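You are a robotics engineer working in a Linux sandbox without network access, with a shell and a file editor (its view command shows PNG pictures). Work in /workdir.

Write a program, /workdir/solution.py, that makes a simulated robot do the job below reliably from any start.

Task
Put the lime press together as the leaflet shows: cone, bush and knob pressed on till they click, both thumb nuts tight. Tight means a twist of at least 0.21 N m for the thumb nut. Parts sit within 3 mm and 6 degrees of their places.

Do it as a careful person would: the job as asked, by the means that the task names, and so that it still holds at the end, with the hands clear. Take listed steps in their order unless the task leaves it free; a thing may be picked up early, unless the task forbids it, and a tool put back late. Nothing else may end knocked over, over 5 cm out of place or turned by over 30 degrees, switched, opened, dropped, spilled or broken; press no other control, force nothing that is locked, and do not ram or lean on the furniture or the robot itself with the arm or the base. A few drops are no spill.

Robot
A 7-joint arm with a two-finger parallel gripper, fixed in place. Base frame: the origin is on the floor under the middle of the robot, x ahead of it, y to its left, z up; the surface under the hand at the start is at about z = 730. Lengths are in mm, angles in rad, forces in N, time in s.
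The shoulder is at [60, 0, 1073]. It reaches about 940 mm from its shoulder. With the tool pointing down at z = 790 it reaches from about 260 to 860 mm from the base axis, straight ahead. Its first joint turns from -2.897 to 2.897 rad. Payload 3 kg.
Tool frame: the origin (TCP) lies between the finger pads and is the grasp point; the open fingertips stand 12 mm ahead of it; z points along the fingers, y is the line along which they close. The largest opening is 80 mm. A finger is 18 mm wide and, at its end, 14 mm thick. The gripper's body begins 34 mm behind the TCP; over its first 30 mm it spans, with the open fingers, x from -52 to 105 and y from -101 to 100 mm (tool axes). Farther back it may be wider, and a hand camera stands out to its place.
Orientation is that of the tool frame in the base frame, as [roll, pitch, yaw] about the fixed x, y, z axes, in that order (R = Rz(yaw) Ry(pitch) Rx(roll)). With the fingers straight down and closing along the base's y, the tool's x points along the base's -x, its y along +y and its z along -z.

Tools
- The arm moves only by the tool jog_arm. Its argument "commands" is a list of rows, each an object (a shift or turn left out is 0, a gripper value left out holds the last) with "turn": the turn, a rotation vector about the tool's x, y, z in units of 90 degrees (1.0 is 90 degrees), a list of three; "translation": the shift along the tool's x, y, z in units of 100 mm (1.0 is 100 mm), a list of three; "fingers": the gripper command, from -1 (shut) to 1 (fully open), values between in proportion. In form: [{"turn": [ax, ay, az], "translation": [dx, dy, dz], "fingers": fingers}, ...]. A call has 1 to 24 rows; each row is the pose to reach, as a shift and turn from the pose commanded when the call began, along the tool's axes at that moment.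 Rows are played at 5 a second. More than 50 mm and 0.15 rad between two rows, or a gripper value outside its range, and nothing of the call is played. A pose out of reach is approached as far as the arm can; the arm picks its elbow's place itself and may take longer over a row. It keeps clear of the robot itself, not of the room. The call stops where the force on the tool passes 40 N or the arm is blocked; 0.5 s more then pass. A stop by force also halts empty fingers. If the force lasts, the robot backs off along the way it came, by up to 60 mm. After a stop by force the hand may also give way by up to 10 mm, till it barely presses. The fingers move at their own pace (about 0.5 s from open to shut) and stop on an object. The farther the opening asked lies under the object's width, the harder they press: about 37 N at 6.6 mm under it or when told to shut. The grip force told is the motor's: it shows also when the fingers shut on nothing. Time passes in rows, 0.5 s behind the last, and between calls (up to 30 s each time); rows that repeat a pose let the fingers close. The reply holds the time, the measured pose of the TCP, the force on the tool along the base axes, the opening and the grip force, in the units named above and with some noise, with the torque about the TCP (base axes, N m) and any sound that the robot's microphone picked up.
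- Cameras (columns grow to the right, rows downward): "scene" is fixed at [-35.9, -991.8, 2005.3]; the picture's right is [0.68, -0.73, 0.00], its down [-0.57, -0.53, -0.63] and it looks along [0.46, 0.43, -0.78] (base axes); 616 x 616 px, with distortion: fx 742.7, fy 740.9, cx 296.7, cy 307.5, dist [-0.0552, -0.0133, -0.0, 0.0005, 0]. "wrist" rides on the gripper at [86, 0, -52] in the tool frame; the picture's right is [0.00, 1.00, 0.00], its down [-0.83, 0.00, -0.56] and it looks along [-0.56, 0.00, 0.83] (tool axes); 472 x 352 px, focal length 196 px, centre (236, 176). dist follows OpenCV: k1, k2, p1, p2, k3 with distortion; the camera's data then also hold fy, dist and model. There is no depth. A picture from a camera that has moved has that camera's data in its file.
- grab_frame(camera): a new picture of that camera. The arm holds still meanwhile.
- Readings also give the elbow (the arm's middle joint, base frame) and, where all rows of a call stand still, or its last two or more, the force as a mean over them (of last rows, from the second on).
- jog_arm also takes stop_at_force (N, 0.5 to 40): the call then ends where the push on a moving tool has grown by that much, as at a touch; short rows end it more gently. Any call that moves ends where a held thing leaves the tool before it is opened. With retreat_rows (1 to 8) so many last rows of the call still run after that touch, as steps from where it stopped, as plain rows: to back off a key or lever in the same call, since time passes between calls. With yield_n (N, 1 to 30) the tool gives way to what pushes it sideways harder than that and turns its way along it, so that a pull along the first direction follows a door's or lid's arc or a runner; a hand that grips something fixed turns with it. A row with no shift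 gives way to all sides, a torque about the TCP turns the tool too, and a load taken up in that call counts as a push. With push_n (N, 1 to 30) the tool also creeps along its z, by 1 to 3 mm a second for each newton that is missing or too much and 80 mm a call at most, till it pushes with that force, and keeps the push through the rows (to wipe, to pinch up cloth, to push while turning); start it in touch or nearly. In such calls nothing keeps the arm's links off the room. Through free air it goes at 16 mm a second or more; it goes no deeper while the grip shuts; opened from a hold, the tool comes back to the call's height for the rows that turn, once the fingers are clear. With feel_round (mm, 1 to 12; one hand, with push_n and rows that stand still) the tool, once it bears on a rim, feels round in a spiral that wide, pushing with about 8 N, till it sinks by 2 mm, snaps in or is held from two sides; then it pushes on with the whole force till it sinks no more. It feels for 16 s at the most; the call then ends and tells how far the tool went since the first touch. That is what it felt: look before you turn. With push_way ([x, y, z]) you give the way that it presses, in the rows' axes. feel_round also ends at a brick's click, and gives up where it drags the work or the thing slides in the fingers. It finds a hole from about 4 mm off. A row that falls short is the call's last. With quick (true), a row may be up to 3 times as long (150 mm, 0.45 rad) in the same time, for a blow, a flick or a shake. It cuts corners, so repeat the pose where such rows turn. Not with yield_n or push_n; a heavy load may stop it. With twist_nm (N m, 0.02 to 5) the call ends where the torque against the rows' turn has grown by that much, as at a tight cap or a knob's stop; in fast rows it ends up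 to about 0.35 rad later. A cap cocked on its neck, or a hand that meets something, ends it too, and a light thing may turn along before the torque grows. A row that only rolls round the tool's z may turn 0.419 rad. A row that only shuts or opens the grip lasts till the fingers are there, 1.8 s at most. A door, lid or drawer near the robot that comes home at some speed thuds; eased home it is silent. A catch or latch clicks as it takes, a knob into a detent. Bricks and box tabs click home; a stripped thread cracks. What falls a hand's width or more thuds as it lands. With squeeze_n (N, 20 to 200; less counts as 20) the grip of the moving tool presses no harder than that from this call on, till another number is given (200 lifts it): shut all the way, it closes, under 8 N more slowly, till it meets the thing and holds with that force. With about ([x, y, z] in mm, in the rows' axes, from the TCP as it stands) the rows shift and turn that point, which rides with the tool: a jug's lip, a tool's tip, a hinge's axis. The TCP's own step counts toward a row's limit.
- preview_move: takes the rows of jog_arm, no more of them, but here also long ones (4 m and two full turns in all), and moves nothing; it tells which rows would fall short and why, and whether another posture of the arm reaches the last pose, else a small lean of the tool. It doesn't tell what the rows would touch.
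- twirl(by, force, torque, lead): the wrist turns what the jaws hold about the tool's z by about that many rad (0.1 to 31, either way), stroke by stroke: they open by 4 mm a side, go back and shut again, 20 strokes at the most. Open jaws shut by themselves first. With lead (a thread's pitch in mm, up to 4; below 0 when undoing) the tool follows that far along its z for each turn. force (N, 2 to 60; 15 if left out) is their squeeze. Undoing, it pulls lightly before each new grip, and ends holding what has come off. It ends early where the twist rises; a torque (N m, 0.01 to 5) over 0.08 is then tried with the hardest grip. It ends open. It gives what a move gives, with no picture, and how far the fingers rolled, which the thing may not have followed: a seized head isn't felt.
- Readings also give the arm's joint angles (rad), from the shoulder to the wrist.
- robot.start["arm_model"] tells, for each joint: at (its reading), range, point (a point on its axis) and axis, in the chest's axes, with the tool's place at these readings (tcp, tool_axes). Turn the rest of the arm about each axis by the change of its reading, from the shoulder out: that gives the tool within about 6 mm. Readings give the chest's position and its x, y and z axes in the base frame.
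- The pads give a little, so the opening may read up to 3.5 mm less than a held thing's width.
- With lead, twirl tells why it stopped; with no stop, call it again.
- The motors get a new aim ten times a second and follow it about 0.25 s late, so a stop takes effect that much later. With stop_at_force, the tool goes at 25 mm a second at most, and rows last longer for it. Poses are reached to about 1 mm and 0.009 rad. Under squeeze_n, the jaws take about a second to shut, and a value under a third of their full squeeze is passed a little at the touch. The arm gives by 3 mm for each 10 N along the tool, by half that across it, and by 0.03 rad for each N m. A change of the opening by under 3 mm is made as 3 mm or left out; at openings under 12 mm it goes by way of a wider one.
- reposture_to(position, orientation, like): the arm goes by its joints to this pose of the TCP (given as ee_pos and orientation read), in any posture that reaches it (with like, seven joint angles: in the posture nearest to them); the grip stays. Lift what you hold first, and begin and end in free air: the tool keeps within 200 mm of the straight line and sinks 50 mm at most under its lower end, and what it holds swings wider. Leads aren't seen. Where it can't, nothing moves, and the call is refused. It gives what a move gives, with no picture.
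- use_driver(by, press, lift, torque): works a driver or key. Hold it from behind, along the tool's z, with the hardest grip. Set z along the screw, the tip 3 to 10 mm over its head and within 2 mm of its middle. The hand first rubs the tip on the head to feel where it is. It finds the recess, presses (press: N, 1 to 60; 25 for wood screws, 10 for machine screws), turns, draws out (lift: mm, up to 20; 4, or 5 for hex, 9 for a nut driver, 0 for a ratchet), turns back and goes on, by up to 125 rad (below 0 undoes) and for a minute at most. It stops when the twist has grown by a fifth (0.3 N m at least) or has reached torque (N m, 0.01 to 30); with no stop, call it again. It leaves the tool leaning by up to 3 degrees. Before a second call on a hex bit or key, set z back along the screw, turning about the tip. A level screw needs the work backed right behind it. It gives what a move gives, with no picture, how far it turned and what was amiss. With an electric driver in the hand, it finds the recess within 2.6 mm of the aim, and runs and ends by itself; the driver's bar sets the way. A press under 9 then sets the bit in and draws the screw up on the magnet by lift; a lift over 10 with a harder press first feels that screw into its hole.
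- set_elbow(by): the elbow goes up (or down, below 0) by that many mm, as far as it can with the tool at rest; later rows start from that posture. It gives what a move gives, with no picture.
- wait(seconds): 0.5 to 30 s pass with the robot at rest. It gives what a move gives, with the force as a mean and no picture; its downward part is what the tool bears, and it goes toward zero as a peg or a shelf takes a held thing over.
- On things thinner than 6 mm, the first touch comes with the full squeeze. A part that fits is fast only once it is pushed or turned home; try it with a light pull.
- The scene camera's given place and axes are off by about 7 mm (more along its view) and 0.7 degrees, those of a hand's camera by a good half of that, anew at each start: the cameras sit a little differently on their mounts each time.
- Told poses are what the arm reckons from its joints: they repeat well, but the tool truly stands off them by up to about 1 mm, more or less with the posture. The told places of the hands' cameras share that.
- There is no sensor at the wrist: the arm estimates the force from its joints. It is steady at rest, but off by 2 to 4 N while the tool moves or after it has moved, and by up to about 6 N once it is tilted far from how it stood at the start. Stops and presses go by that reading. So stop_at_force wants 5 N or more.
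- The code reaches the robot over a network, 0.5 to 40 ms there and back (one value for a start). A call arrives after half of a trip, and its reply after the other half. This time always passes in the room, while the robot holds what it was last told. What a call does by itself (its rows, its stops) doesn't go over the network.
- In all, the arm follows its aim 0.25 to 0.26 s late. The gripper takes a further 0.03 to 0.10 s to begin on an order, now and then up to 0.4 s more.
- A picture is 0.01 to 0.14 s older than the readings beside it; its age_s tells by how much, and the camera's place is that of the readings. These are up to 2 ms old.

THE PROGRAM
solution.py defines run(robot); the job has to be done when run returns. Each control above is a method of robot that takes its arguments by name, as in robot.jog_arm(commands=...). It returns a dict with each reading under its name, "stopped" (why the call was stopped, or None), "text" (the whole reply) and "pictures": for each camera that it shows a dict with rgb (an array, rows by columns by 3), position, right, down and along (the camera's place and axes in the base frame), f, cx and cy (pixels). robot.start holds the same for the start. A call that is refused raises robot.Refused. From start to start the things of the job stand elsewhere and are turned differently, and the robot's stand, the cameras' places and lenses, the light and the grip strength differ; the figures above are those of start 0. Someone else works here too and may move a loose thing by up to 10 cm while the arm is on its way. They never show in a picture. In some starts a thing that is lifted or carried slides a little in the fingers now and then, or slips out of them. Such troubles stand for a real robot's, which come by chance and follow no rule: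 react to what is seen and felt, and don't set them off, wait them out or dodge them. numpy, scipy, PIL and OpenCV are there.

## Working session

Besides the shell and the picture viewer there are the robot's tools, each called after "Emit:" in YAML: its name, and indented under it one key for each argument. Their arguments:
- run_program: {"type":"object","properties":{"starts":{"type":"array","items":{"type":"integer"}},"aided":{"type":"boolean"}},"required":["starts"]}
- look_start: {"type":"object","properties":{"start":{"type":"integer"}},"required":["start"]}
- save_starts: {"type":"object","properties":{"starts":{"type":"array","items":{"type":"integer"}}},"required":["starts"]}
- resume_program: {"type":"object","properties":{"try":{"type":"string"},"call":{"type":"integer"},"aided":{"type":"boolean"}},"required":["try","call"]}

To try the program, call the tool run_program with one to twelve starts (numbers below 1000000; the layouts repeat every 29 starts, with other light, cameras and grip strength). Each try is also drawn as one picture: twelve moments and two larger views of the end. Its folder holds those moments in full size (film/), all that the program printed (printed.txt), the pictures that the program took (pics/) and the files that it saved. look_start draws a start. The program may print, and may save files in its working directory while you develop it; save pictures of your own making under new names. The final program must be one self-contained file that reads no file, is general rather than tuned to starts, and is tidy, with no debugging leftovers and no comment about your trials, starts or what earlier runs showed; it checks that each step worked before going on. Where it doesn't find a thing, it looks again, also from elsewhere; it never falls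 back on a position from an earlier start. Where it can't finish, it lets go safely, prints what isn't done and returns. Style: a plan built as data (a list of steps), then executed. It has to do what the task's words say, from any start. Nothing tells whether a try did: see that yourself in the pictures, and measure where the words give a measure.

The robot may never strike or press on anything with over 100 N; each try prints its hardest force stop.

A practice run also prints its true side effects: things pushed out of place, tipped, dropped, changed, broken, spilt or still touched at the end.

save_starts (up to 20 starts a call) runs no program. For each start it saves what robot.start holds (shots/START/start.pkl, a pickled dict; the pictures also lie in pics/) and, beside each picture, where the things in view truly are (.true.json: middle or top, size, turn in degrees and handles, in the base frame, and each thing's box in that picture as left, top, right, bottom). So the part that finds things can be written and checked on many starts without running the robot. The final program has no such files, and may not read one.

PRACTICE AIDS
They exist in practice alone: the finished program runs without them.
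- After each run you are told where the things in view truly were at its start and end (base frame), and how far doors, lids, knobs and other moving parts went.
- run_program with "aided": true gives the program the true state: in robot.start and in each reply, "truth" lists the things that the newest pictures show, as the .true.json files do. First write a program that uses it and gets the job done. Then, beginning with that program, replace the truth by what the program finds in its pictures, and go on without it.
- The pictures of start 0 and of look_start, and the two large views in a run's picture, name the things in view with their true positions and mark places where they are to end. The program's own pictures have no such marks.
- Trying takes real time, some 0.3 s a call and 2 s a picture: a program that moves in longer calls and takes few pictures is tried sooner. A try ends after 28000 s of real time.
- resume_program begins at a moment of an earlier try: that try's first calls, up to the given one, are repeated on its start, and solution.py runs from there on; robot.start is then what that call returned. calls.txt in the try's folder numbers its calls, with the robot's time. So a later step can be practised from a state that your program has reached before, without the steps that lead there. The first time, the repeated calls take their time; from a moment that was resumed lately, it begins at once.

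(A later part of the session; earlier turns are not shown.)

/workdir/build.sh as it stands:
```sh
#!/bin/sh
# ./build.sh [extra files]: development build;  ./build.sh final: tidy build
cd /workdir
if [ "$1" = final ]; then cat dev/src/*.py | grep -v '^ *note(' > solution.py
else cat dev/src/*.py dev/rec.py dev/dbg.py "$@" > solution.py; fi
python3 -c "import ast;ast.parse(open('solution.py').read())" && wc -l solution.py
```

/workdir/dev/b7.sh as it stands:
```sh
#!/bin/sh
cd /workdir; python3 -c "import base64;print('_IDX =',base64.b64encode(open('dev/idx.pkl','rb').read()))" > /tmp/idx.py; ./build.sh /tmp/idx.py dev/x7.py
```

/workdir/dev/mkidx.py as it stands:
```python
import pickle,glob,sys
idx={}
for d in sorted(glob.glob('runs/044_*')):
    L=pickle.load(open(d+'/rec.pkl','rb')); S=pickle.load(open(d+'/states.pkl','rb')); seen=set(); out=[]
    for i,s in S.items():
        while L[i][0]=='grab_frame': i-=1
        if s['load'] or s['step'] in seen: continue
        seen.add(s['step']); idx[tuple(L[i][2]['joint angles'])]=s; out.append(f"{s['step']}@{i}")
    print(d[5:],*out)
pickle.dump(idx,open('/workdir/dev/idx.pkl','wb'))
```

```bash
cd /workdir; cat dev/src/h_hands.py dev/src/g_scout.py
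```

```text
# ---------------------------------------------------------------- handling parts

class Hands:
    """Picks parts up and sets them down."""

    LEANS = -55 * DEG, 28 * DEG
    STRAIGHT = 3 * DEG
    DRAG_PUSH = 8

    def __init__(self, scout):
        self.scout, self.mover, self.arm = scout, scout.mover, scout.arm
        self.bench, self.eye = scout.bench, scout.eye

    @staticmethod
    def opening(part):
        return min(80, max(part.width + 16, 34))

    def grasps(self, part):
        """Tool poses that grip the part, and their costs: least where it needs no second grip."""
        axis, flat = part.pose[:3, 2], abs(part.pose[2, 2]) > np.cos(8 * DEG)
        if part.round and flat:
            ways = [(yaw, 0) for yaw in np.arange(24) * PI / 12]
        else:
            square = heading(axis if part.round else part.pose[:3, 0])
            twists = np.array((0, 8, -8, 16, -16) if part.round else (0,)) * DEG
            ways = [(square + turn + twist, twist) for turn, twist in product((0, PI), twists)]
        offsets = list(product((0, 2, 4, 7), (0,) if flat else (0, 4, -4)))
        goals, costs = [], []
        for yaw, twist in ways:
            straight = -np.arctan2(axis[:2] @ (np.cos(yaw), np.sin(yaw)), axis[2])
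            for lean in (straight, *np.arange(-70, 50, 7) * DEG):
                skew = wrap(lean - straight)
                if abs(lean) > 71 * DEG:
                    continue
                hand = hand_frame((0, 0, 0), yaw, lean)
                if abs(skew) < 30 * DEG:
                    point = apply(part.pose, part.hold * UP)
                else:
                    point = apply(part.pose, part.waist * UP) - 4 * hand[:3, 2]
                left = abs(skew - np.clip(skew, *self.LEANS))
                cost = 2 * (abs(skew) > self.STRAIGHT) + 0.5 * abs(skew) + 6 * left + 4 * abs(twist)
                for rise, aside in offsets:
                    goals.append(shifted(hand, point + rise * UP + aside * hand[:3, 0]))
                    costs.append(cost + 0.15 * (rise + abs(aside)))
        return goals, costs

    def grasp(self, part, limit=np.inf):
        """The best approach for gripping the part, or None."""
        goals, costs = self.grasps(part)
        top = apply(part.pose, part.shape.points)[:, 2].max()
        rises = [top + 50 - goal[2, 3] for goal in goals]
        near = [part] + [body for body in self.bench.press if body.distance(part.middle[None])[0] < 30]
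        return self.mover.choose(goals, costs, self.opening(part), rises, close=near, limit=limit)

    def reach_for(self, part, approach):
        """Goes to the hover pose and looks once more; tells how far the part is from where it was seen."""
        self.mover.travel(approach)
        likeness, pose = self.scout.finder.recheck(part, [self.eye.snap()])
        shift = Body(part.shape, pose).middle - part.middle
        note('hover', round(likeness, 2), shift, 'cost', round(approach.cost, 2), 'lean', round((PI - tilt_of(approach.goal)) / DEG))
        if likeness < 0.2 or norm(shift) > 5:
            part.pose = part.pose if part.seat else None
            raise Trouble(f"the {part.name} isn't where it was")
        part.pose = pose
        self.mover.slide(shifted(approach.hover, shift))
        return shift

    def pick(self, part, approach):
        if approach is None:
            raise Trouble(f"the {part.name} can't be reached")
        self.arm.set_gap(self.opening(part))
        if not self.mover.feel(shifted(approach.goal, self.reach_for(part, approach)), 10, within=4):
            raise Trouble(f"the fingers met something on the way to the {part.name}")
        self.arm.set_gap(0)
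        note('gap', self.arm.gap)
        if not part.width - 7 < self.arm.gap < part.width + 4:
            self.arm.set_gap(self.opening(part))
            part.pose = None
            raise Trouble(f"the fingers missed the {part.name}")
        self.hold(part)
        if not self.mover.feel(shifted(self.arm.aim, 30 * UP), 14):
            self.release()
            raise Trouble(f"the {part.name} is stuck")
        self.check_grip(self.eye.snap())

    def crowding(self, part, spots):
        """Roughly how hard it would be to grip the part at each of the spots."""
        spots = np.array(spots)
        room = np.min([body.distance(spots, 200) for body in self.mover.obstacles(but=[part])], axis=0)
        far = norm((spots - self.mover.linkage.shoulder)[:, :2], axis=1)
        return 2 * ramp(room, 160, 30) + 3 * ramp(far, 660, 860)

    def pulls(self, part):
        """Shifts that take the part along the bench past everything else, the best first, and if that frees it."""
        start, level = part.pose, self.bench.levels(part.middle)
        points, others = apply(start, part.shape.points), self.mover.obstacles(but=[part])
        options = []
        for pull in np.vstack([ring(length, 0, count=16) for length in (40, 80, 120)]):
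            way = np.array([frame(shift) for shift in spaced(0.2 * pull, pull, 10)])
            if self.bench.levels(part.middle + pull) == level and clearance(way, others, points).min() > 4:
                options.append([self.crowding(part, [part.middle + pull])[0], pull])
        options, frees = sorted(options, key=lambda option: option[0])[:12], False
        for option in options:
            part.pose = shifted(start, option[1])
            approach = self.grasp(part, limit=4)
            option[0] += approach.cost if approach else 5
            frees = frees or approach is not None
        part.pose = start
        return [pull for _, pull in sorted(options, key=lambda option: option[0])], frees

    def make_room(self, part):
        """Moves the nearest loose neighbour of the part away; tells whether there was one to move."""
        others = self.bench.things(but=[part, *self.bench.press])
        gaps = {other: part.distance(apply(other.pose, other.shape.points)).min() for other in others}
        for other in sorted(others, key=gaps.get):
            if gaps[other] < 90 and self.grasp(other):
                self.scout.inspect(other)
                self.pick(other, self.grasp(other))
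                self.stage()
                return True
        return False

    def touches(self, part, pull):
        """Tool poses with the shut fingertips on the part, where the pull won't tip it, and their costs."""
        tips = np.vstack([solid.points for solid in finger_solids(0)])
        if part.round:
            offsets = [-0.25 * part.width * pull / norm(pull)]
        else:
            offsets = [along * part.pose[:3, 0] for along in (-25, 25, -48, 48)]
        goals, costs = [], []
        for yaw, lean, roll in product(np.arange(24) * PI / 12, (-45, -30, -15, 0, 10, 20, 28), range(-30, 31, 10)):
            hand = hand_frame((0, 0, 0), yaw, lean * DEG, roll * DEG)
            edge = apply(hand, tips)
            edge = edge[edge[:, 2] < edge[:, 2].min() + 0.1].mean(0)
            for offset in offsets:
                spot = part.middle + offset + 100 * UP
                spot[2] -= min(part.entry(spot, -UP[None])[0], 100)
                goals.append(shifted(hand, spot + 2 * UP - edge))
                costs.append(norm(offset) / 60 + abs(lean) / 40 + abs(roll) / 20)
        return goals, costs

    def draw_out(self, part, pulls):
        """Slides the part by the first of the pulls that the arm can make, with the fingertips on its top."""
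        for pull in pulls:
            approach = self.mover.choose(*self.touches(part, pull), 0, 50, close=[part], onward=pull)
            if approach:
                break
        else:
            raise Trouble(f"the {part.name} can't be reached")
        self.arm.set_gap(0)
        goal = shifted(approach.goal, self.reach_for(part, approach))
        self.mover.slide(shifted(goal, 12 * UP))
        if self.mover.feel(shifted(goal, -16 * UP), 6):
            raise Trouble(f"the fingertips missed the {part.name}")
        note('draw', pull, self.arm.pose[:3, 3] - goal[:3, 3], self.arm.state['contact_force'])
        self.arm.push_down(self.DRAG_PUSH)
        note('pressing', self.arm.state['contact_force'], self.arm.pose[:3, 3])
        self.arm.push_down(self.DRAG_PUSH, pull)
        note('drawn', self.arm.state['contact_force'], self.arm.pose[:3, 3], self.arm.state['stopped'])
        part.pose = shifted(part.pose, pull)
        self.mover.failures.append(approach.goal)
        self.mover.slide(shifted(self.arm.aim, 40 * UP))

    def hold(self, part):
        """Takes the part as the load: centred and squared between the pads."""
        grip = inv(self.arm.pose) @ part.pose
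        tilt = np.arctan2(grip[0, 2], grip[2, 2])
        middle = apply(grip, part.shape.middle) * (1, 0, 1)
        self.mover.load = part
        self.mover.grip = frame(middle, (0, tilt, 0)) @ frame(-part.shape.middle)

    @property
    def skew(self):
        """How far the load is turned in the fingers from hanging straight."""
        return PI - tilt_of(self.mover.grip)

    def check_grip(self, picture):
        """Measures where the load sits in the fingers, allowing that it may have slid or turned."""
        part = self.mover.load
        part.pose = picture.hand @ self.mover.grip
        spin, far = 0 if part.round else 0.004, (10, 6, 4, 2.5, 1.5)
        slack = np.ptp(part.shape.points[:, 2]) - part.hold + FINGERTIP
        guesses = [(1, 0, (1.5, 0.4, 0, 0, 0, spin), (4, 2.5, 1.5)), (0.75, 0, (4, 0.4, 4, 0, 0.2, spin), far)]
        guesses += [(0.85, slid, (0.2, 0.4, 4, 0, 0.01, spin), far) for slid in np.arange(0, slack, 7)]
        fits = []
        for chance, slid, spread, reaches in guesses:
            start = Body(part.shape, shifted(part.pose, -slid * UP))
            body = Body(part.shape, self.eye.fit(start, spread, [picture], [], reaches))
            aside = norm((body.middle - part.middle)[:2])
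            fits.append(((chance - 0.25 * ramp(aside, 1.8, 3)) * self.eye.likeness(body, [picture], []), body))
        likeness, body = max(fits, key=lambda fit: fit[0])
        note('grip', np.round([f[0] for f in fits], 2), *(np.r_[(inv(picture.hand) @ p)[:3, 3], wrap(np.arctan2(*(inv(picture.hand) @ p)[[0, 2], 2]) - PI) / DEG] for p in (part.pose, body.pose))) if body is not fits[0][1] or likeness < 0.45 else None
        if likeness > 0.1:
            part.pose, self.mover.grip = body.pose, inv(picture.hand) @ body.pose
        picture.blinds.append(Body(part.shape, part.pose))

    def release(self):
        part = self.mover.load
        part.pose, self.mover.load = self.arm.pose @ self.mover.grip, None
        self.arm.set_gap(min(80, part.width + 12))

    def stage(self):
        """Sets the load down on a free spot, as near to upright as the wrist can turn it."""
        self.check_grip(self.eye.snap())
        part, grip, site = self.mover.load, self.mover.grip, self.bench.site
        spots = apply(site, lattice(np.arange(-150, -20, 30), np.arange(-330, 331, 30), [10])).reshape(-1, 3)
        room = np.min([body.distance(spots, 200) for body in self.mover.obstacles()], axis=0) - part.shape.radius
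        prices = 2 * ramp(room, 130, 20) + norm(spots - self.arm.pose[:3, 3], axis=1) / 600
        prices += 3 * ramp(norm(spots[:, :2], axis=1), 700, 800) + 10 * (room < 20)
        straight = np.arctan2(-grip[0, 2], -grip[2, 2])
        rests = ((0, 0), (PI / 2, 4), (-PI / 2, 4), (PI, 8)) if part.round else ((0, 0),)
        goals, costs = [], []
        for i, yaw, (rest, price), miss in product(np.argsort(prices)[:8], np.arange(8) * PI / 4, rests,
                                                   np.arange(-20, 21, 4) * DEG):
            lean = wrap(straight + rest + miss)
            if abs(lean) < 75 * DEG:
                hand = hand_frame((0, 0, 0), yaw, lean)
                points = apply(hand @ grip, part.shape.points)
                foot = (*apply(hand @ grip, part.shape.middle)[:2], points[:, 2].min())
                goals.append(shifted(hand, (*spots[i, :2], self.bench.top + 0.5) - np.array(foot)))
                costs.append(prices[i] + price + 9 * abs(miss))
        approach = self.mover.choose(goals, costs, min(80, part.width + 12), 25, least=8) if goals else None
        if approach is None:
            raise Trouble(f"there is no place to set the {part.name} down")
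        note('stage', approach.goal[:3, 3], 'cost', round(approach.cost, 2), 'tilt', round(tilt_of(approach.goal @ grip) / DEG))
        self.mover.travel(approach)
        self.mover.feel(approach.goal, 6)
        self.release()
        self.mover.slide(shifted(self.arm.aim, 40 * UP))

    def let_go(self):
        """Lowers the load till it rests on whatever is below, and leaves it there."""
        self.mover.feel(shifted(self.arm.aim, (self.bench.top - self.arm.aim[2, 3]) * UP))
        self.release()
        self.mover.slide(shifted(self.arm.aim, 60 * UP))

    def fetch(self, part):
        """Gets the part to hang straight in the fingers, setting it down in between if need be."""
        for turn in range(8):
            self.scout.inspect(part)
            approach = self.grasp(part)
            if approach is None:
                pulls, frees = self.pulls(part)
                if frees or not self.make_room(part):
                    self.draw_out(part, pulls[turn:] + pulls[:turn])
                continue
            self.pick(part, approach)
            if self.skew < 2 * self.STRAIGHT:
                return
            self.stage()
        raise Trouble(f"the {part.name} can't be gripped upright")


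# ---------------------------------------------------------------- looking about

class Scout:
    """Takes the hand camera to where it can see, and keeps the model of the bench true."""

    FOUND = 0.3

    def __init__(self, mover):
        self.mover, self.arm, self.bench = mover, mover.arm, mover.bench
        self.eye = Eye(self.arm)
        self.finder = Finder(self.eye, self.bench)
        self.surveys = 0

    def look_from(self, *poses):
        """Pictures from those of the tool poses that can be reached."""
        pictures = []
        for pose in poses:
            approach = self.mover.choose([pose], 0, self.arm.gap, least=10)
            if approach:
                self.mover.travel(approach)
                pictures.append(self.eye.snap())
        return pictures

    def look_at(self, body, count=2):
        """Close pictures of a body from different sides."""
        distance, points = 170 + 1.2 * body.shape.radius, apply(body.pose, body.shape.points[::7])
        blinds = self.mover.obstacles(but=[body])
        goals, costs, yaws = [], [], []
        for yaw, lean, scale in product(np.arange(12) * PI / 6, (0, 15 * DEG), (1, 1.3, 1.7)):
            camera = hand_frame((0, 0, 0), yaw, lean) @ self.eye.mount
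            spot = body.middle - scale * distance * camera[:3, 2]
            hidden = np.mean(np.min([blind.entry(spot, points - spot) for blind in blinds], axis=0) < 1)
            goals.append(hand_frame(spot - camera[:3, 3], yaw, lean))
            costs.append(scale + lean + 3 * hidden)
            yaws.append(yaw)
        pictures = []
        for _ in range(count):
            approach = self.mover.choose(goals, costs, self.arm.gap, least=16)
            if approach is None:
                raise Trouble("there is no place to look from")
            self.mover.travel(approach)
            pictures.append(self.eye.snap())
            costs = costs + 2 * np.exp(-(wrap(np.array(yaws) - heading(-approach.goal[:3, 0])) / 0.9) ** 2)
        return pictures

    def find_bench(self):
        """Finds the stand from high up, and with it the bench that it stands on."""
        scene, shoulder = self.arm.robot.start["pictures"]["scene"], self.mover.linkage.shoulder
        eye, along = np.array(scene["position"]), np.array(scene["along"])
        ahead = heading(eye + along * (BOARD_TOP - eye[2]) / along[2] - shoulder)
        self.mover.slide(shifted(self.arm.aim, (1100 - self.arm.aim[2, 3]) * UP))
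        for radius, turn in product((380, 470), (0, 0.5, -0.5, 1.0, -1.0)):
            pose = frame(shoulder, (ahead + turn) * UP) @ hand_frame((radius, 0, 100), 0)
            self.mover.perch = self.mover.choose([pose], 0, self.arm.gap)
            pictures = self.look_from(pose)
            likeness, pose = self.finder.stand(pictures)
            note('bench', round(likeness, 2))
            if likeness > 0.22:
                self.bench.set_site(pose)
                return pictures
        raise Trouble("the stand can't be found")

    def survey(self):
        """Pictures of the whole bench, from other places each time."""
        back, side, yaw = ((-170, 260, 0), (-110, 200, 0.5), (-230, 230, -0.5))[self.surveys % 3]
        self.surveys += 1
        self.mover.travel(self.mover.perch)
        if not self.mover.load:
            self.arm.set_gap(80)
        return self.look_from(*(self.bench.site @ hand_frame((back, y, 350), yaw * np.sign(y - 1), -12 * DEG)
                                for y in (-side, 0, side)))

    def begin(self):
        """Finds the stand, calibrates the camera on it, and finds the parts."""
        wide = self.find_bench() + self.survey()
        site = self.bench.site
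        wide += self.look_from(*(site @ hand_frame((0, 0, 290), yaw) for yaw in np.arange(-1, 3) * PI / 2))
        near = self.look_from(*(site @ hand_frame((0, side * POST_Y, 205), yaw)
                                for side, yaw in ((1, PI / 2), (1, 0), (-1, 0), (-1, -PI / 2))))
        self.bench.set_site(self.eye.calibrate(self.bench.stand, wide + near))
        self.find_lost(wide)

    def find_lost(self, pictures):
        """Looks in the pictures for every loose part whose place isn't known."""
        lost = [part for part in self.bench.parts if part.pose is None]
        for part in sorted(lost, key=lambda part: (part.shape.paint in ("steel", "dark"), -part.shape.radius)):
            likeness, pose = self.finder.search(part, pictures)
            note('find', part.name, round(likeness, 2), part if pose is None else Body(part.shape, pose))
            part.pose = pose if likeness > self.FOUND else None

    def review(self, pictures, but):
        """Finds anew the loose parts that should be in the last picture but aren't."""
        picture = pictures[-1]
        for part in self.bench.things(but=[but, *self.bench.press]):
            if picture.shows(part, self.bench.things(but=[part])) > 0.8:
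                likeness, _ = self.finder.recheck(part, [picture])
                note('review', part.name, round(likeness, 2)) if likeness < 0.35 else None
                if likeness < 0.12:
                    part.pose = None

    def inspect(self, part):
        """Finds out from close by just how a loose part lies."""
        for turn in range(7):
            if part.pose is None:
                self.find_lost(self.survey() if turn % 3 else self.look_at(self.bench.stand, 3))
                continue
            aimed, pictures = part.middle, self.look_at(part)
            part.misses = tuple(miss for miss in part.misses if norm(miss - aimed) > 60)
            likeness, pose = self.finder.examine(part, [aimed], pictures)
            note('inspect', part.name, round(likeness, 2), part if pose is None else Body(part.shape, pose))
            part.pose = pose if likeness > self.FOUND else None
            part.misses = (*part.misses, aimed) if part.pose is None else ()
            self.review(pictures, but=part)
            if any(other.pose is None for other in self.bench.parts):
                self.find_lost(pictures)
            if part.pose is not None and norm(part.middle - aimed) < 25:
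                part.pose = self.finder.settle(part, pictures)
                return
        raise Trouble(f"the {part.name} can't be found")

    def track_press(self, pictures, focus=(0, 0, 0)):
        """Measures where the stand is now, most truly at a point of its frame."""
        stand = self.bench.stand
        others = self.bench.things(but=[stand, self.mover.load])
        rough = Body(STAND, self.eye.fit(stand, (6, 6, 0, 0, 0, 0.06), pictures, others, reaches=(12, 8, 4, 2.5)))
        fits = [Body(STAND, self.eye.fit(start, (0.8, 0.8, 0.5, 0.002, 0.002, 0.01), pictures, others, (2, 1.5, 1.5)))
                for start in (stand, rough)]
        scores = [self.eye.likeness(body, pictures, others) for body in fits]
        if max(scores) < 0.2:
            raise Trouble("the stand isn't where it was")
        best = fits[scores[1] > 1.15 * scores[0]].pose
        point = apply(best, focus)
        pose = frame((*point[:2], self.bench.top + focus[2]), heading(best[:3, 0]) * UP) @ frame(np.negative(focus))
        note('track', np.round(scores, 2), (inv(stand.pose) @ pose)[:2, 3], round(heading((inv(stand.pose) @ pose)[:3, 0]) / DEG, 2), 'rough', (inv(stand.pose) @ rough.pose)[:2, 3], pose[:2, 3]) if max(scores) < 0.35 or norm((pose - stand.pose)[:2, 3]) > 1.2 else None
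        self.bench.move_press(pose)

    def take_stock(self):
        """Looks over the whole bench and finds whatever isn't where it was."""
        pictures, stand = self.survey(), self.bench.stand
        likeness, pose = self.finder.stand(pictures)
        before = self.eye.likeness(stand, pictures, self.bench.press[1:])
        note('stock', round(before, 2), round(likeness, 2), None if pose is None else (inv(stand.pose) @ pose)[:2, 3])
        if likeness > max(0.22, 1.3 * before):
            self.bench.move_press(pose)
        for part in self.bench.things(but=[self.mover.load, *self.bench.press]):
            if self.finder.recheck(part, pictures)[0] < 0.15:
                part.pose = None
        self.find_lost(pictures)
```

```bash
cd /workdir; cat dev/src/f_find.py dev/src/d_move.py dev/src/c_arm.py
```

```text
# ---------------------------------------------------------------- finding things in pictures

def likeliest(*options):
    return max(options, key=lambda option: option[0])


class Finder:
    """Works out from pictures where parts are and which way up."""

    AREA = (-370, 160), (-490, 470)
    SURE = 0.5

    def __init__(self, eye, bench):
        self.eye, self.bench = eye, bench

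    def patches(self, part, pictures):
        """The likeliest spots for a painted part: where all pictures show its paint."""
        step = 6.0
        grid = apply(self.bench.site, lattice(*(np.arange(*span, step) for span in (*self.AREA, (-6, 220)))))
        total, count = np.zeros(grid.shape[:3]), np.full(grid.shape[:3], 0.7)
        masks = [other for other in self.bench.things(but=[part]) if other.shape.paint != "green" or not part.round]
        for picture in pictures:
            pixels = picture.project(grid).reshape(len(grid), -1, 2)
            hidden = picture.silhouette([*picture.blinds, *masks])
            clear = picture.inside(pixels) & (sample(hidden.astype(np.float32), pixels) < 0.5)
            total += (clear * sample(picture.paints[part.shape.paint], pixels)).reshape(total.shape)
            count += clear.reshape(total.shape)
        width = 0.4 * part.shape.radius / step
        spot, around = (ndimage.gaussian_filter(total / count, (w, w, 0.7)) for w in (width, 3 * width))
        match = (spot - around) * np.linspace(1, 0.5, grid.shape[2])
        peaks = (match == ndimage.maximum_filter(match, (5, 5, 9))) & (match > 0.25 * match.max())
        return grid[peaks][np.argsort(-match[peaks])[:8]]

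    def guesses(self, part, spot, tilt, resting):
        """Poses of the part at a tilt and all spins: at the spot, or resting on the bench below it."""
        count = 1 if part.round and tilt % 180 == 0 else max(12, int(part.shape.radius / 2))
        for spin in np.arange(count if part.round else count // 2) * 2 * PI / count:
            pose = frame(spot, spin * UP) @ frame(turn=(tilt * DEG, 0, 0)) @ frame(-part.shape.middle)
            lowest = apply(pose, part.shape.points)[:, 2].min()
            for level in self.bench.levels(spot, 45) if resting else [lowest]:
                yield shifted(pose, (level - lowest) * UP)

    def locate(self, part, spots, pictures, tilts, resting, reach=24):
        """The pose near one of the spots, from one of the tilts, that suits the pictures best, and how well."""
        others = self.bench.things(but=[part])
        views = [(picture, picture.evidence(part.shape.paint, others)) for picture in pictures]
        across = np.arange(-reach, reach + 1, 3)
        shifts = lattice(across, across, [0] if resting else np.arange(-12, 13, 4)).reshape(-1, 3)
        flat = resting and tilts == part.ends
        solids = [self.bench.surrounds] + (others if part.shape.paint == "steel" else [])
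        starts = []
        for spot, tilt in product(spots, tilts):
            chance = (1 if flat else 0.85) * (1 - tilt / 3600)
            for pose in self.guesses(part, spot, tilt, resting):
                scores = self.eye.sweep(Body(part.shape, pose), shifts, views)
                body = Body(part.shape, shifted(pose, shifts[scores.argmax()]))
                if all(solid.distance(body.middle[None])[0] > 4 for solid in solids):
                    credit = chance * (0.7 if any(norm(body.middle - miss) < 40 for miss in part.misses) else 1)
                    starts.append((scores.max() * credit, body, credit))
        spread = (5, 5, 2, 0, 0) if flat else (5, 5, 5, 0.3, 0.3)
        best, tried = (0.0, None), []
        for _, start, chance in sorted(starts, key=lambda option: -option[0]):
            if len(tried) < 8 and sum(norm(start.middle - middle) < 40 for middle in tried) < max(2, 6 / len(spots)):
                tried.append(start.middle)
                pose = self.eye.fit(start, (*spread, 0.15 * (not part.round)), pictures, others, (6, 4, 3, 2, 1.5))
                body = Body(part.shape, pose)
                shown = ramp(sum(picture.shows(body, others) for picture in pictures), 0.2, 0.9)
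                likeness = chance * shown * self.support(body, others) * self.eye.likeness(body, pictures, others)
                best = likeliest(best, (likeness, pose))
        return best

    def examine(self, part, spots, pictures):
        """The part's pose near one of the spots, whichever way it is turned, and how well it suits the pictures."""
        best = self.locate(part, spots, pictures, part.ends, resting=True)
        if best[0] > self.SURE:
            spots = [apply(best[1], part.shape.middle)]
        tilts = (*part.ends, 45, part.lies, 135) if part.round else part.ends
        return likeliest(best, self.locate(part, spots, pictures, tilts, resting=False))

    def search(self, part, pictures):
        """The part's pose anywhere on the bench, and how well it suits the pictures."""
        if part.shape.paint != "steel":
            return self.examine(part, self.patches(part, pictures), pictures)
        tiles = apply(self.bench.site, lattice(*(np.arange(*span, 90) + 45 for span in self.AREA), [0])).reshape(-1, 3)
        best = self.locate(part, tiles, pictures, part.ends, resting=True, reach=45)
        if best[0] < self.SURE:
            in_press = apply(self.bench.stand.pose, [50 * UP, 140 * UP])
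            best = likeliest(best, self.locate(part, in_press, pictures, (0, 20), resting=False))
        if best[0] < self.SURE:
            best = likeliest(best, self.locate(part, tiles, pictures, (part.lies,), resting=True, reach=45))
        return best

    def settle(self, part, pictures):
        """The part's pose, made level if it is as good as standing on the bench."""
        axis = part.pose[:3, 2]
        level = frame(turn=np.cross(axis, UP) * np.sign(axis[2]))[:3, :3]
        pose = frame(part.middle)
        pose[:3, :3] = level @ part.pose[:3, :3]
        pose = pose @ frame(-part.shape.middle)
        above = min((part.middle[2] - part.shape.middle[2] - z for z in self.bench.levels(part.middle)), key=abs)
        if abs(axis[2]) < np.cos(5 * DEG) or abs(above) > 3.5:
            return part.pose
        start, spread = Body(part.shape, shifted(pose, -above * UP)), (3, 3, 0, 0, 0, 0 if part.round else 0.03)
        return self.eye.fit(start, spread, pictures, self.bench.things(but=[part]))

    def support(self, body, others):
        """1 for a body that rests on something, less for one that floats or is sunk in the ground."""
        points = apply(body.pose, body.shape.points)
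        above = self.bench.ground.distance(points).min()
        gap = min([above] + [max(other.distance(points).min() - 5, 0) for other in others])
        return 0.5 + 0.5 * np.exp(-0.5 * (gap / 3) ** 2)

    def recheck(self, part, pictures):
        """The part's pose if it has shifted a little at most, and how well that suits the pictures."""
        others = self.bench.things(but=[part])
        tilted = 0.1 < tilt_of(part.pose) < PI - 0.1
        spread = (1, 1, 1, 0, 0, 0) if tilted else (3, 3, 0, 0, 0, 0 if part.round else 0.03)
        pose = self.eye.fit(part, spread, pictures, others, (6, 3, 2, 1.5))
        return self.eye.likeness(Body(part.shape, pose), pictures, others), pose

    def stand(self, pictures):
        """The stand's pose, facing away from the robot, and how well it suits the pictures."""
        grid = lattice(*[np.arange(-1100, 1100, 10)] * 2, [self.bench.top])[:, :, 0]
        views, green = [(picture, picture.paints["green"]) for picture in pictures], np.zeros(grid.shape[:2])
        for picture, evidence in views:
            pixels = picture.project(grid + 14 * UP)
            green += sample(evidence, pixels) * picture.inside(pixels)
        green = ndimage.gaussian_filter(green, 4)
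        peaks = (green == ndimage.maximum_filter(green, 11)) & (green > 0.15)
        shifts = lattice(*[np.arange(-60, 61, 4)] * 2, [0]).reshape(-1, 3)
        starts = []
        for spot, turn in product(grid[peaks][np.argsort(-green[peaks])[:3]], np.arange(-12, 12) * PI / 24):
            body = Body(STAND, frame(spot, (heading(spot) + turn) * UP))
            scores = self.eye.sweep(body, shifts, views)
            starts.append((scores.max(), shifted(body.pose, shifts[scores.argmax()])))
        best = (0.0, None)
        for _, pose in sorted(starts, key=lambda option: -option[0])[:5]:
            load = [Body(part.shape, pose @ inv(self.bench.stand.pose) @ part.pose) for part in self.bench.press[1:]]
            pose = self.eye.fit(Body(STAND, pose), (8, 8, 0, 0, 0, 0.1), pictures, load, (6, 3, 2, 1.5))
            best = likeliest(best, (self.eye.likeness(Body(STAND, pose), pictures, load), pose))
        return best


# ---------------------------------------------------------------- moving without touching

@dataclass(eq=False)
class Approach:
    """A tool pose, the hover pose that leads straight to it, and the arm's posture there."""
    goal: np.ndarray
    hover: np.ndarray
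    posture: np.ndarray
    cost: float


class Mover:
    """Chooses and makes moves that keep the arm, the hand and its load clear of known bodies."""

    LEVERS = np.array([800, 800, 500, 550, 250, 250, 130])
    SWIVELS = (0, -0.45, 0.45, -0.9, 0.9)
    RISES = (0, 30, 60, 90, 120, 160, 220, 300)
    MARGINS = (16, 9, 4)

    def __init__(self, arm, bench):
        self.arm, self.bench, self.linkage = arm, bench, Linkage(arm.robot.start)
        self.load = self.grip = self.perch = self.target = None
        self.failures = []

    @property
    def ground(self):
        return [] if self.bench.site is None else [self.bench.ground]

    def obstacles(self, but=()):
        return [] if self.bench.site is None else [self.bench.surrounds, *self.bench.things((self.load, *but))]

    def hand_points(self, gap, laden=True):
        points = [HAND_POINTS] + [solid.points for solid in finger_solids(gap)]
        if laden and self.load:
            points.append(apply(self.grip, self.load.shape.points))
        return np.vstack(points)

    def choose(self, goals, costs, gap, rises=0.0, close=(), least=3.0, onward=(0, 0, 0), limit=np.inf):
        """The cheapest of the goals that can be approached from a rise above it, or None.

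        The hand may come very near the ground and the close bodies, and its load may touch them.
        It must also be free to make the onward shift from the goal. Goals like those that have led to
        trouble cost more.
        """
        goals = np.array(goals)
        costs, rises = (np.broadcast_to(values, len(goals)) for values in (costs, rises))
        for failure in self.failures:
            costs = costs + np.exp(-np.square((goals - failure) / (0.6, 0.6, 0.6, 30)).sum((1, 2)))
        starts = [self.perch.posture, self.arm.posture] if self.perch else [self.arm.posture]
        hand, laden = self.hand_points(gap, laden=False), self.hand_points(gap)
        checks = (self.obstacles(but=close), laden), (close, hand), (self.ground, hand)

        def penalty(measure, batch):
            room, near, above = (measure(batch, *check) for check in checks)
            fits = (room >= least) & (np.minimum(near, above) >= 0.8)
            return np.where(fits, 1.2 * ramp(room, 18, 3) ** 2 + 0.5 * ramp(near, 12, 1) ** 2, np.inf)

        best, shut_in = Approach(None, None, None, limit), set()
        for batch in np.array_split(np.argsort(costs), len(goals) // 32 + 1):
            if costs[batch[0]] > best.cost - 0.05:
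                break
            batch = batch[costs[batch] + penalty(clearance, goals[batch]) < best.cost]
            if not len(batch):
                continue
            batch, swivels = (grid.ravel() for grid in np.meshgrid(batch, self.SWIVELS))
            postures, reached = self.linkage.reach(goals[batch], self.linkage.seeds(goals[batch], swivels))
            efforts = costs[batch] + 0.3 * np.abs(swivels) + 0.03 * norm(postures - self.arm.posture, axis=1)
            bounds = np.where(reached, efforts + penalty(self.linkage.clearance, postures), np.inf)
            for i in np.argsort(bounds):
                if bounds[i] >= best.cost - 0.05 or batch[i] in shut_in:
                    continue
                goal, rise = goals[batch[i]], rises[batch[i]] * UP
                (up, can_rise), (on, can_shift) = (self.linkage.track(postures[i], way) for way in (rise, onward))
                total = efforts[i] + penalty(self.linkage.clearance, np.vstack([up, on])).max()
                if total < best.cost and can_rise.all() and can_shift.all():
                    if any(self.route(start, up[-1], laden) for start in starts):
                        best = Approach(goal, shifted(goal, rise), up[-1], total)
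                    else:
                        shut_in.add(batch[i])
        return best if best.goal is not None else None

    def route(self, start, end, points):
        """A way between postures, or None: the shifts out from both ends, and the posture to swing to."""
        bodies = self.ground + self.obstacles()

        def room(postures):
            return self.linkage.clearance(postures, bodies, points)

        def exits(posture):
            inward = (self.linkage.shoulder - self.linkage.pose(posture)[:3, 3])[:2]
            options = []
            for way in (UP, np.append(0.6 * inward / norm(inward), 0.8)):
                path, reached = self.linkage.track(posture, self.RISES[-1] * way)
                rooms = room(path)
                free = reached & (rooms >= min(3, rooms[0] - 1.5))
                options.append([(rise * way, path[rise // 10], rooms[rise // 10])
                                for rise in self.RISES if free[1:rise // 10 + 1].all()])
            return max(options, key=len)

        def is_free(first, last, margin):
            count = int(np.abs(first - last) @ self.LEVERS / max(margin, 6)) + 2
            return all(room(np.linspace(first, last, n)[1:-1]).min() >= margin for n in (8, count + 1))

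        if room([start, end]).min() >= self.MARGINS[0] and is_free(start, end, self.MARGINS[0]):
            return np.zeros(3), np.zeros(3), end
        pairs = sorted(product(exits(start), exits(end)), key=lambda pair: norm([pair[0][0], pair[1][0]]))
        hemmed = max(min(up[2], down[2]) for up, down in pairs)
        for margin in self.MARGINS if hemmed > 5 else (hemmed - 1.5,):
            for up, down in pairs:
                if min(up[2], down[2]) >= margin and is_free(up[1], down[1], margin):
                    return up[0], down[0], down[1]
        return None

    def travel(self, approach):
        """Goes to the approach's hover pose, by way of the perch if there is no nearer way."""
        points = self.hand_points(self.arm.gap)
        route = self.route(self.arm.posture, approach.posture, points)
        if route is None and self.perch not in (None, approach):
            self.travel(self.perch)
            route = self.route(self.arm.posture, approach.posture, points)
        self.target = approach.goal
        if route is None:
            raise Trouble("there is no free way for the arm")
        rise, sink, posture = route
        self.slide(shifted(self.arm.aim, rise))
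        self.swing(shifted(approach.hover, sink), posture)
        self.slide(approach.hover)

    def swing(self, goal, posture):
        """Swings the joints to the posture, in halves wherever the tool's way or its tilt would bow."""
        postures = np.linspace(self.arm.posture, posture, 5)
        poses = self.linkage.links(postures)[:, 6] @ self.linkage.tool
        chord = np.linspace(poses[0], poses[-1], 5)
        ups = chord[:, 2, :3] / norm(chord[:, 2, :3], axis=1, keepdims=True)
        if norm((poses - chord)[2, :3, 3]) < 120 and norm(poses[:, 2, :3] - ups, axis=1).max() < 0.04:
            try:
                return self.check(self.arm.swing(goal, posture))
            except Refusal:
                if np.abs(posture - postures[2]).max() < 0.1:
                    return self.slide(goal)
        self.swing(poses[2], postures[2])
        return self.swing(goal, posture)

    def slide(self, goal, step=30.0):
        if not np.allclose(goal, self.arm.aim):
            self.check(self.arm.slide(goal, step))

    def feel(self, goal, force=8.0, within=0.0):
        """Moves gently towards the goal; tells whether it got there, or within so much, before a touch."""
        finished = self.arm.slide(goal, 4.0, stop_at_force=force)
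        self.check_load()
        return finished or norm((self.arm.pose - goal)[:3, 3]) < within

    def check(self, finished):
        self.check_load()
        if not finished:
            raise Trouble(f"a move ended early: {self.arm.state['stopped']}")

    def check_load(self):
        if self.load and (self.arm.gap < 4 or self.arm.stopped_by("left the tool")):
            lost, self.load = self.load, None
            lost.pose = None
            raise Trouble(f"the {lost.name} slipped out of the fingers")


# ---------------------------------------------------------------- the arm

class Trouble(Exception):
    """Something didn't go as planned; the step may be tried again."""


class Refusal(Trouble):
    """The robot wouldn't make a move."""


class Linkage:
    """The arm's kinematics. Every method works on a whole batch of postures."""

    def __init__(self, start):
        model = start["arm_model"]
        chest = np.eye(4)
        chest[:3, :3], chest[:3, 3] = np.transpose(start["chest axes"]), start["chest position"]
        self.home, self.range = np.array(model["at"]), np.array(model["range"])
        self.points = apply(chest, model["point"])
        axes = np.array(model["axis"]) @ chest[:3, :3].T
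        self.axes = axes / norm(axes, axis=1, keepdims=True)
        turn = Rotation.from_matrix(np.transpose(model["tool_axes"])).as_rotvec()
        self.tool = chest @ frame(model["tcp"], turn)
        self.twists = np.zeros((7, 4, 4))
        for twist, axis, point in zip(self.twists, self.axes, self.points):
            twist[:3, :3], twist[:3, 3] = np.cross(np.eye(3), axis), np.cross(point, axis)
        self.shoulder, elbow, wrist = self.points[[1, 3, 5]]
        side, motor = self.axes[5], apply(self.tool, (0, 0, -207))
        self.balls = (
            [(2, p, 85) for p in np.linspace(self.shoulder, elbow, 5)[2:]]
            + [(4, p, 80) for p in np.linspace(elbow, wrist, 8)[:4]]
            + [(4, p + 75 * side, 52) for p in np.linspace(wrist, wrist - 200 * self.axes[4], 6)]
            + [(4, wrist + d * side, 62) for d in (0, 40, 76)]
            + [(5, p, 54) for p in (motor, (motor + wrist) / 2, apply(self.tool, (0, 0, -245)))])

    def links(self, postures):
        """How each link has moved from its place at the start."""
        angles = (np.atleast_2d(postures) - self.home)[..., None, None]
        steps = np.eye(4) + np.sin(angles) * self.twists + (1 - np.cos(angles)) * (self.twists @ self.twists)
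        for joint in range(1, 7):
            steps[:, joint] = steps[:, joint - 1] @ steps[:, joint]
        return steps

    def pose(self, posture):
        return self.links(posture)[0, 6] @ self.tool

    def reach(self, goals, seeds, rounds=14):
        """The postures nearest the seeds that put the tool at the goals, and which of them do."""
        postures = np.array(seeds, float)
        for _ in range(rounds):
            links = self.links(postures)
            tools = links[:, 6] @ self.tool
            turn = Rotation.from_matrix(goals[:, :3, :3] @ tools[:, :3, :3].transpose(0, 2, 1))
            error = np.c_[(goals - tools)[:, :3, 3] / 300, turn.as_rotvec()]
            axes = np.einsum("njab,jb->nja", links[..., :3, :3], self.axes)
            points = np.einsum("njab,jb->nja", links[..., :3, :3], self.points) + links[..., :3, 3]
            rates = np.concatenate([np.cross(axes, tools[:, None, :3, 3] - points) / 300, axes], axis=2)
            weights = np.linalg.solve(rates.transpose(0, 2, 1) @ rates + 1e-4 * np.eye(6), error[..., None])
            step = (rates @ weights)[..., 0]
            postures += step / np.maximum(1, np.abs(step).max(1, keepdims=True) / 0.4)
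        room = np.minimum(postures - self.range[:, 0], self.range[:, 1] - postures)
        return postures, (norm(error, axis=1) < 1e-3) & (room.min(1) > 0.15) & (postures[:, 3] > 0.62)

    def seeds(self, goals, swivel):
        """Postures with the elbow up, swung sideways by swivel, that suit the goals roughly."""
        wrists = goals[:, :3, 3] - 207 * goals[:, :3, 2] - self.shoulder
        azimuth = heading(wrists.T)
        roll = azimuth - heading(goals[:, :3, 1].T) + PI / 2
        middle = self.range[6].mean()
        return np.transpose(np.broadcast_arrays(
            azimuth - swivel, 0.4, swivel, 1.9, 0, 0.9, middle + wrap(roll - middle)))

    def track(self, posture, shift):
        """The postures at every 10 mm of a straight shift of the tool, and whether each is in reach."""
        tool, parts = self.pose(posture), np.linspace(np.zeros(3), shift, int(norm(shift) / 10 + 0.9) + 1)
        goals = np.array([shifted(tool, part) for part in parts])
        return self.reach(goals, np.tile(posture, (len(goals), 1)), rounds=8)

    def clearance(self, postures, bodies, hand_points):
        """For each posture, the least distance from the arm and hand to any of the bodies."""
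        links = self.links(postures)
        least = clearance(links[:, 6] @ self.tool, bodies, hand_points)
        balls = np.stack([links[:, link, :3] @ np.append(p, 1) for link, p, _ in self.balls], axis=1)
        radii = np.array([radius for _, _, radius in self.balls])
        for body in bodies:
            away = body.distance(balls.reshape(-1, 3), 120).reshape(len(links), -1) - radii
            least = np.minimum(least, away.min(1))
        return least


class Arm:
    """The robot's controls, in terms of poses in the base frame."""

    def __init__(self, robot):
        self.robot, self.state = robot, robot.start
        self.aim, self.clicked = self.pose, False

    @property
    def pose(self):
        turn = Rotation.from_euler("xyz", self.state["orientation"])
        return frame(self.state["ee_pos"], turn.as_rotvec())

    @property
    def posture(self):
        return np.array(self.state["joint angles"], float)

    @property
    def gap(self):
        return self.state["finger_gap"]

    def command(self, control, aim=None, **arguments):
        """Runs a control that is meant to end at aim; tells whether it ran to its end."""
        try:
            self.state = getattr(self.robot, control)(**arguments)
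        except self.robot.Refused as refusal:
            raise Refusal(f"the robot refused {control}: {refusal}") from None
        self.clicked |= any(sound in str(self.state.get("heard")) for sound in ("snap", "click"))
        finished = not self.state["stopped"]
        self.aim = aim if finished and aim is not None else self.pose
        return finished

    def slide(self, goal, step=30.0, **options):
        """Moves the tool along a straight line; tells whether it got there."""
        change = inv(self.aim) @ goal
        shift, turn = change[:3, 3], Rotation.from_matrix(change[:3, :3]).as_rotvec()
        count = int(max(norm(shift) / step, norm(turn) / 0.1)) + 1
        if count > 24:
            halfway = self.aim @ frame(shift / 2, turn / 2)
            return self.slide(halfway, step, **options) and self.slide(goal, step, **options)
        rows = [{"translation": (part * shift / 100).tolist(), "turn": (part * turn / (PI / 2)).tolist()}
                for part in np.arange(1, count + 1) / count]
        return self.command("jog_arm", goal, commands=rows, **options)

    def swing(self, goal, posture):
        """Moves joint by joint to the goal; tells whether it got there."""
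        angles = Rotation.from_matrix(goal[:3, :3]).as_euler("xyz")
        return self.command("reposture_to", goal, position=goal[:3, 3].tolist(),
                            orientation=angles.tolist(), like=posture.tolist())

    def set_gap(self, gap, **options):
        row = {"fingers": float(np.clip(gap / 40 - 1, -1, 1))}
        self.command("jog_arm", self.aim, commands=[row], **options)

    def push_down(self, force, shift=(0, 0, 0)):
        """Pushes with the force, for a moment or along a shift."""
        axes = self.aim[:3, :3]
        steps = np.linspace(0, 1, int(np.clip(norm(shift) / 5, 8, 24)))
        rows = [{"translation": (step / 100 * axes.T @ shift).tolist()} for step in steps]
        self.command("jog_arm", commands=rows, push_n=force, push_way=(-axes[2]).tolist())

    def stopped_by(self, *words):
        return any(word in (self.state["stopped"] or "") for word in words)
```

```bash
cd /workdir; ./dev/b7.sh; python3 dev/mkidx.py
```

```text
1847 solution.py
044_start1015 0@27 1@56 2@85 3@112 4@121 5@148 6@180 7@298 8@309 9@332 10@368 11@509 12@546 13@570
044_start1016 0@27 1@59 2@89 3@118 4@128 5@154 6@186 7@212 8@222 9@247 10@284 11@332 12@364 13@387
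044_start1018 0@27 1@85 2@116 3@167 4@177 5@203 6@257 7@282 8@293 9@324 10@361 11@417 12@449 13@493
044_start1019 0@27 1@61 2@90 3@116 4@126 5@169 6@199 7@224 8@235 9@259 10@296 11@347 12@379 13@403
044_start1021 0@27 1@82 2@109 3@135 4@145 5@171 6@201 7@227 8@238 9@264 10@301 11@326 12@363 13@389
044_start1022 0@27 1@336 2@363 3@416 4@425 5@451 6@496 7@547 8@557 9@582 10@619 11@644 12@681 13@705
044_start1023 0@27 1@62 2@93 3@120 4@129 5@156 6@199 7@228 8@238 9@284 10@321 11@345 12@382 13@407
044_start1024 0@27 1@84 2@166 3@195 4@205 5@250 6@294 7@450 8@461 9@485 10@519 11@580 12@617 13@667
```

Emit:
resume_program:
  try: "044_start1016"
  call: 154
  aided: true

```text
start 1016: the program ran to its end; ended at 1026 s after 514 calls; force stops 0; side effects: press knob on the floor; picture: runs/045_start1016/film.png
truly, at the start (base frame, mm): steel juice cup middle [523.0, 636.0, 772.0], turned -64.0 degrees; pip sieve middle [407.0, 498.0, 754.0], turned -163.0 degrees; plunger middle [373.0, 697.0, 804.0], turned 172.0 degrees; cross bar middle [755.0, 328.0, 748.0], turned -26.0 degrees; ribbed cone middle [368.0, 395.0, 760.0], turned -153.0 degrees; guide bush middle [672.0, 176.0, 752.0], turned 149.0 degrees; thumb nut middle [572.0, 291.0, 750.0], turned -132.0 degrees; thumb nut middle [877.0, 223.0, 750.0], turned -86.0 degrees; push knob middle [790.0, 118.0, 757.0], turned 155.0 degrees
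truly, at the end (base frame, mm): steel juice cup middle [589.0, 447.0, 786.0], turned -124.0 degrees; pip sieve middle [589.0, 447.0, 820.0], turned -164.0 degrees; plunger middle [588.0, 448.0, 884.0], turned 144.0 degrees; cross bar middle [589.0, 448.0, 898.0], turned -45.0 degrees; guide bush middle [589.0, 448.0, 905.0], turned -45.0 degrees; thumb nut middle [637.0, 399.0, 920.0], turned -132.0 degrees; thumb nut middle [540.0, 495.0, 920.0], turned -57.0 degrees; press stand middle [588.0, 447.0, 829.0], turned -45.0 degrees; white board middle [574.0, 433.0, 742.0], turned -45.0 degrees
['cross bar off 0 @21: ok 49', 'bush off 11 @88: ok 70', 'thumb nut off 0 @189: ok 14', 'thumb nut off 0 @246: ok 14', 'knob off 59 @280: FAIL 235']
```

Emit:
resume_program:
  try: "044_start1019"
  call: 169
  aided: true

```text
start 1019: the program ran to its end; ended at 960 s after 451 calls; force stops 0; side effects: none; picture: runs/046_start1019/film.png
truly, at the start (base frame, mm): steel juice cup middle [509.0, 570.0, 772.0], turned -79.0 degrees; plunger middle [388.0, 752.0, 804.0], turned 135.0 degrees; cross bar middle [755.0, 314.0, 748.0], turned 158.0 degrees; ribbed cone middle [412.0, 344.0, 760.0], turned -55.0 degrees; guide bush middle [713.0, 120.0, 752.0], turned 8.0 degrees; thumb nut middle [703.0, 239.0, 750.0], turned 45.0 degrees; thumb nut middle [847.0, 223.0, 750.0], turned 133.0 degrees; push knob middle [583.0, 213.0, 757.0], turned -99.0 degrees
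truly, at the end (base frame, mm): steel juice cup middle [588.0, 448.0, 786.0], turned -64.0 degrees; pip sieve middle [587.0, 448.0, 820.0], turned -159.0 degrees; plunger middle [588.0, 448.0, 884.0], turned 88.0 degrees; cross bar middle [588.0, 448.0, 898.0], turned 135.0 degrees; guide bush middle [588.0, 448.0, 905.0], turned 16.0 degrees; thumb nut middle [540.0, 495.0, 920.0], turned 71.0 degrees; thumb nut middle [636.0, 399.0, 920.0], turned 134.0 degrees; push knob middle [588.0, 448.0, 952.0], turned -113.0 degrees; press stand middle [588.0, 447.0, 829.0], turned -45.0 degrees; white board middle [574.0, 433.0, 742.0], turned -45.0 degrees
['cross bar off 0 @19: ok 49', 'bush off 0 @84: ok 16', 'thumb nut off 51 @129: ok 164', 'thumb nut off 32 @337: ok 73', 'knob off 0 @427: ok 16']
```

Emit:
resume_program:
  try: "044_start1023"
  call: 156
  aided: true

```text
start 1023: the program ran to its end; ended at 519 s after 133 calls; force stops 0; side effects: none; picture: runs/047_start1023/film.png
truly, at the start (base frame, mm): steel juice cup middle [657.0, 520.0, 772.0], turned 40.0 degrees; pip sieve middle [366.0, 556.0, 754.0], turned -176.0 degrees; plunger middle [347.0, 694.0, 804.0], turned 32.0 degrees; cross bar middle [848.0, 244.0, 748.0], turned 126.0 degrees; ribbed cone middle [253.0, 567.0, 760.0], turned 123.0 degrees; guide bush middle [502.0, 398.0, 752.0], turned 99.0 degrees; thumb nut middle [742.0, 225.0, 750.0], turned -116.0 degrees; thumb nut middle [694.0, 383.0, 750.0], turned -23.0 degrees; push knob middle [526.0, 306.0, 757.0], turned 7.0 degrees
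truly, at the end (base frame, mm): steel juice cup middle [589.0, 447.0, 786.0], turned -20.0 degrees; pip sieve middle [588.0, 446.0, 820.0], turned 140.0 degrees; plunger middle [587.0, 446.0, 884.0], turned 2.0 degrees; cross bar middle [712.0, 503.0, 748.0], turned 131.0 degrees; guide bush middle [502.0, 398.0, 752.0], turned 99.0 degrees; thumb nut middle [742.0, 225.0, 750.0], turned -116.0 degrees; thumb nut middle [354.0, 510.0, 750.0], turned -24.0 degrees; push knob middle [526.0, 306.0, 757.0], turned 7.0 degrees; press stand middle [588.0, 447.0, 829.0], turned -45.0 degrees; white board middle [574.0, 433.0, 742.0], turned -45.0 degrees
['cross bar off 29 @33: FAIL 101']
```

```bash
cd /workdir; cat runs/047_start1023/notes.txt | cut -c1-200 | tail -70; tail -30 runs/047_start1023/printed.txt
```

```text
[5] inspect cross bar 0.84 [848.3 243.6 748.6] t0 (true [848.0, 244.0, 748.0] t0)
[5] review thumb nut 0.34
[9] hover 0.85 [0.1  0.26 0.  ] cost 1.18 lean 10
[12] draw [-56.57  56.57   0.  ] [-0.14  0.18 -2.11] [0.9, 0.6, 1.3]
[13] pressing [-0.7, -1.3, 7.8] [839.8 269.3 767.8]
[14] drawn [1.4, -1.7, 9.6] [783.9 325.1 767.7] None
[19] inspect cross bar 0.89 [793.3 299.7 748.5] t0 (true [793.0, 300.0, 748.0] t0)
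[22] hover 0.7 [-0.21  0.19  0.  ] cost 0.09 lean 0
[25] gap 31.7
[29] line up -90 drop 9 cost 3.21
[32] ##   [32] heard thud in jog_arm
[32] ===== DROP cross bar 29 19
[32] ## Trouble: let fall
[42] stock 0.65 0.67 [0.49 0.08]
[42] find cross bar 0.8 [711.6 503.6 748. ] t0 (true [712.0, 503.0, 748.0] t180)
[46] sits plunger [0.75 0.75] 1.8 [586.6 445.7 884.6] t0 (true [587.0, 446.0, 884.0] t0)
[51] inspect cross bar 0.86 [711.4 503.1 748.4] t0 (true [712.0, 503.0, 748.0] t180)
[56] inspect thumb nut 0.77 [693.4 382.7 751.1] t0 (true [694.0, 383.0, 750.0] t0)
[61] hover 0.7 [-0.44 -0.26  0.  ] cost 1.39 lean 0
[64] gap 28.7
[67] stage [354.42 510.13 758.2 ] cost 0.65 tilt 0
[80] inspect cross bar 0.88 [711.6 502.8 748.3] t0 (true [712.0, 503.0, 748.0] t180)
[80] ## Trouble: the cross bar can't be reached
[92] stock 0.69 0.7 [0.23 0.26]
[96] sits plunger [0.71 0.71] 1.5 [587.  445.9 884.8] t0 (true [587.0, 446.0, 884.0] t0)
[101] inspect cross bar 0.87 [711.5 502.9 747.9] t0 (true [712.0, 503.0, 748.0] t180)
[101] ## Trouble: the cross bar can't be reached
[110] stock 0.73 0.74 [0.03 0.12]
[114] sits plunger [0.72 0.72] 1.6 [586.9 445.8 884.6] t0 (true [587.0, 446.0, 884.0] t0)
[119] inspect cross bar 0.86 [711.6 503.2 748.5] t0 (true [712.0, 503.0, 748.0] t180)
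[119] ## Trouble: the cross bar can't be reached
[129] stock 0.64 0.68 [0.13 0.53]
[133] sits plunger [0.74 0.74] 1.7 [586.8 445.6 884.7] t0 (true [587.0, 446.0, 884.0] t0)
cpu 222 pics 41 calls 134
['cross bar off 29 @33: FAIL 101']
```

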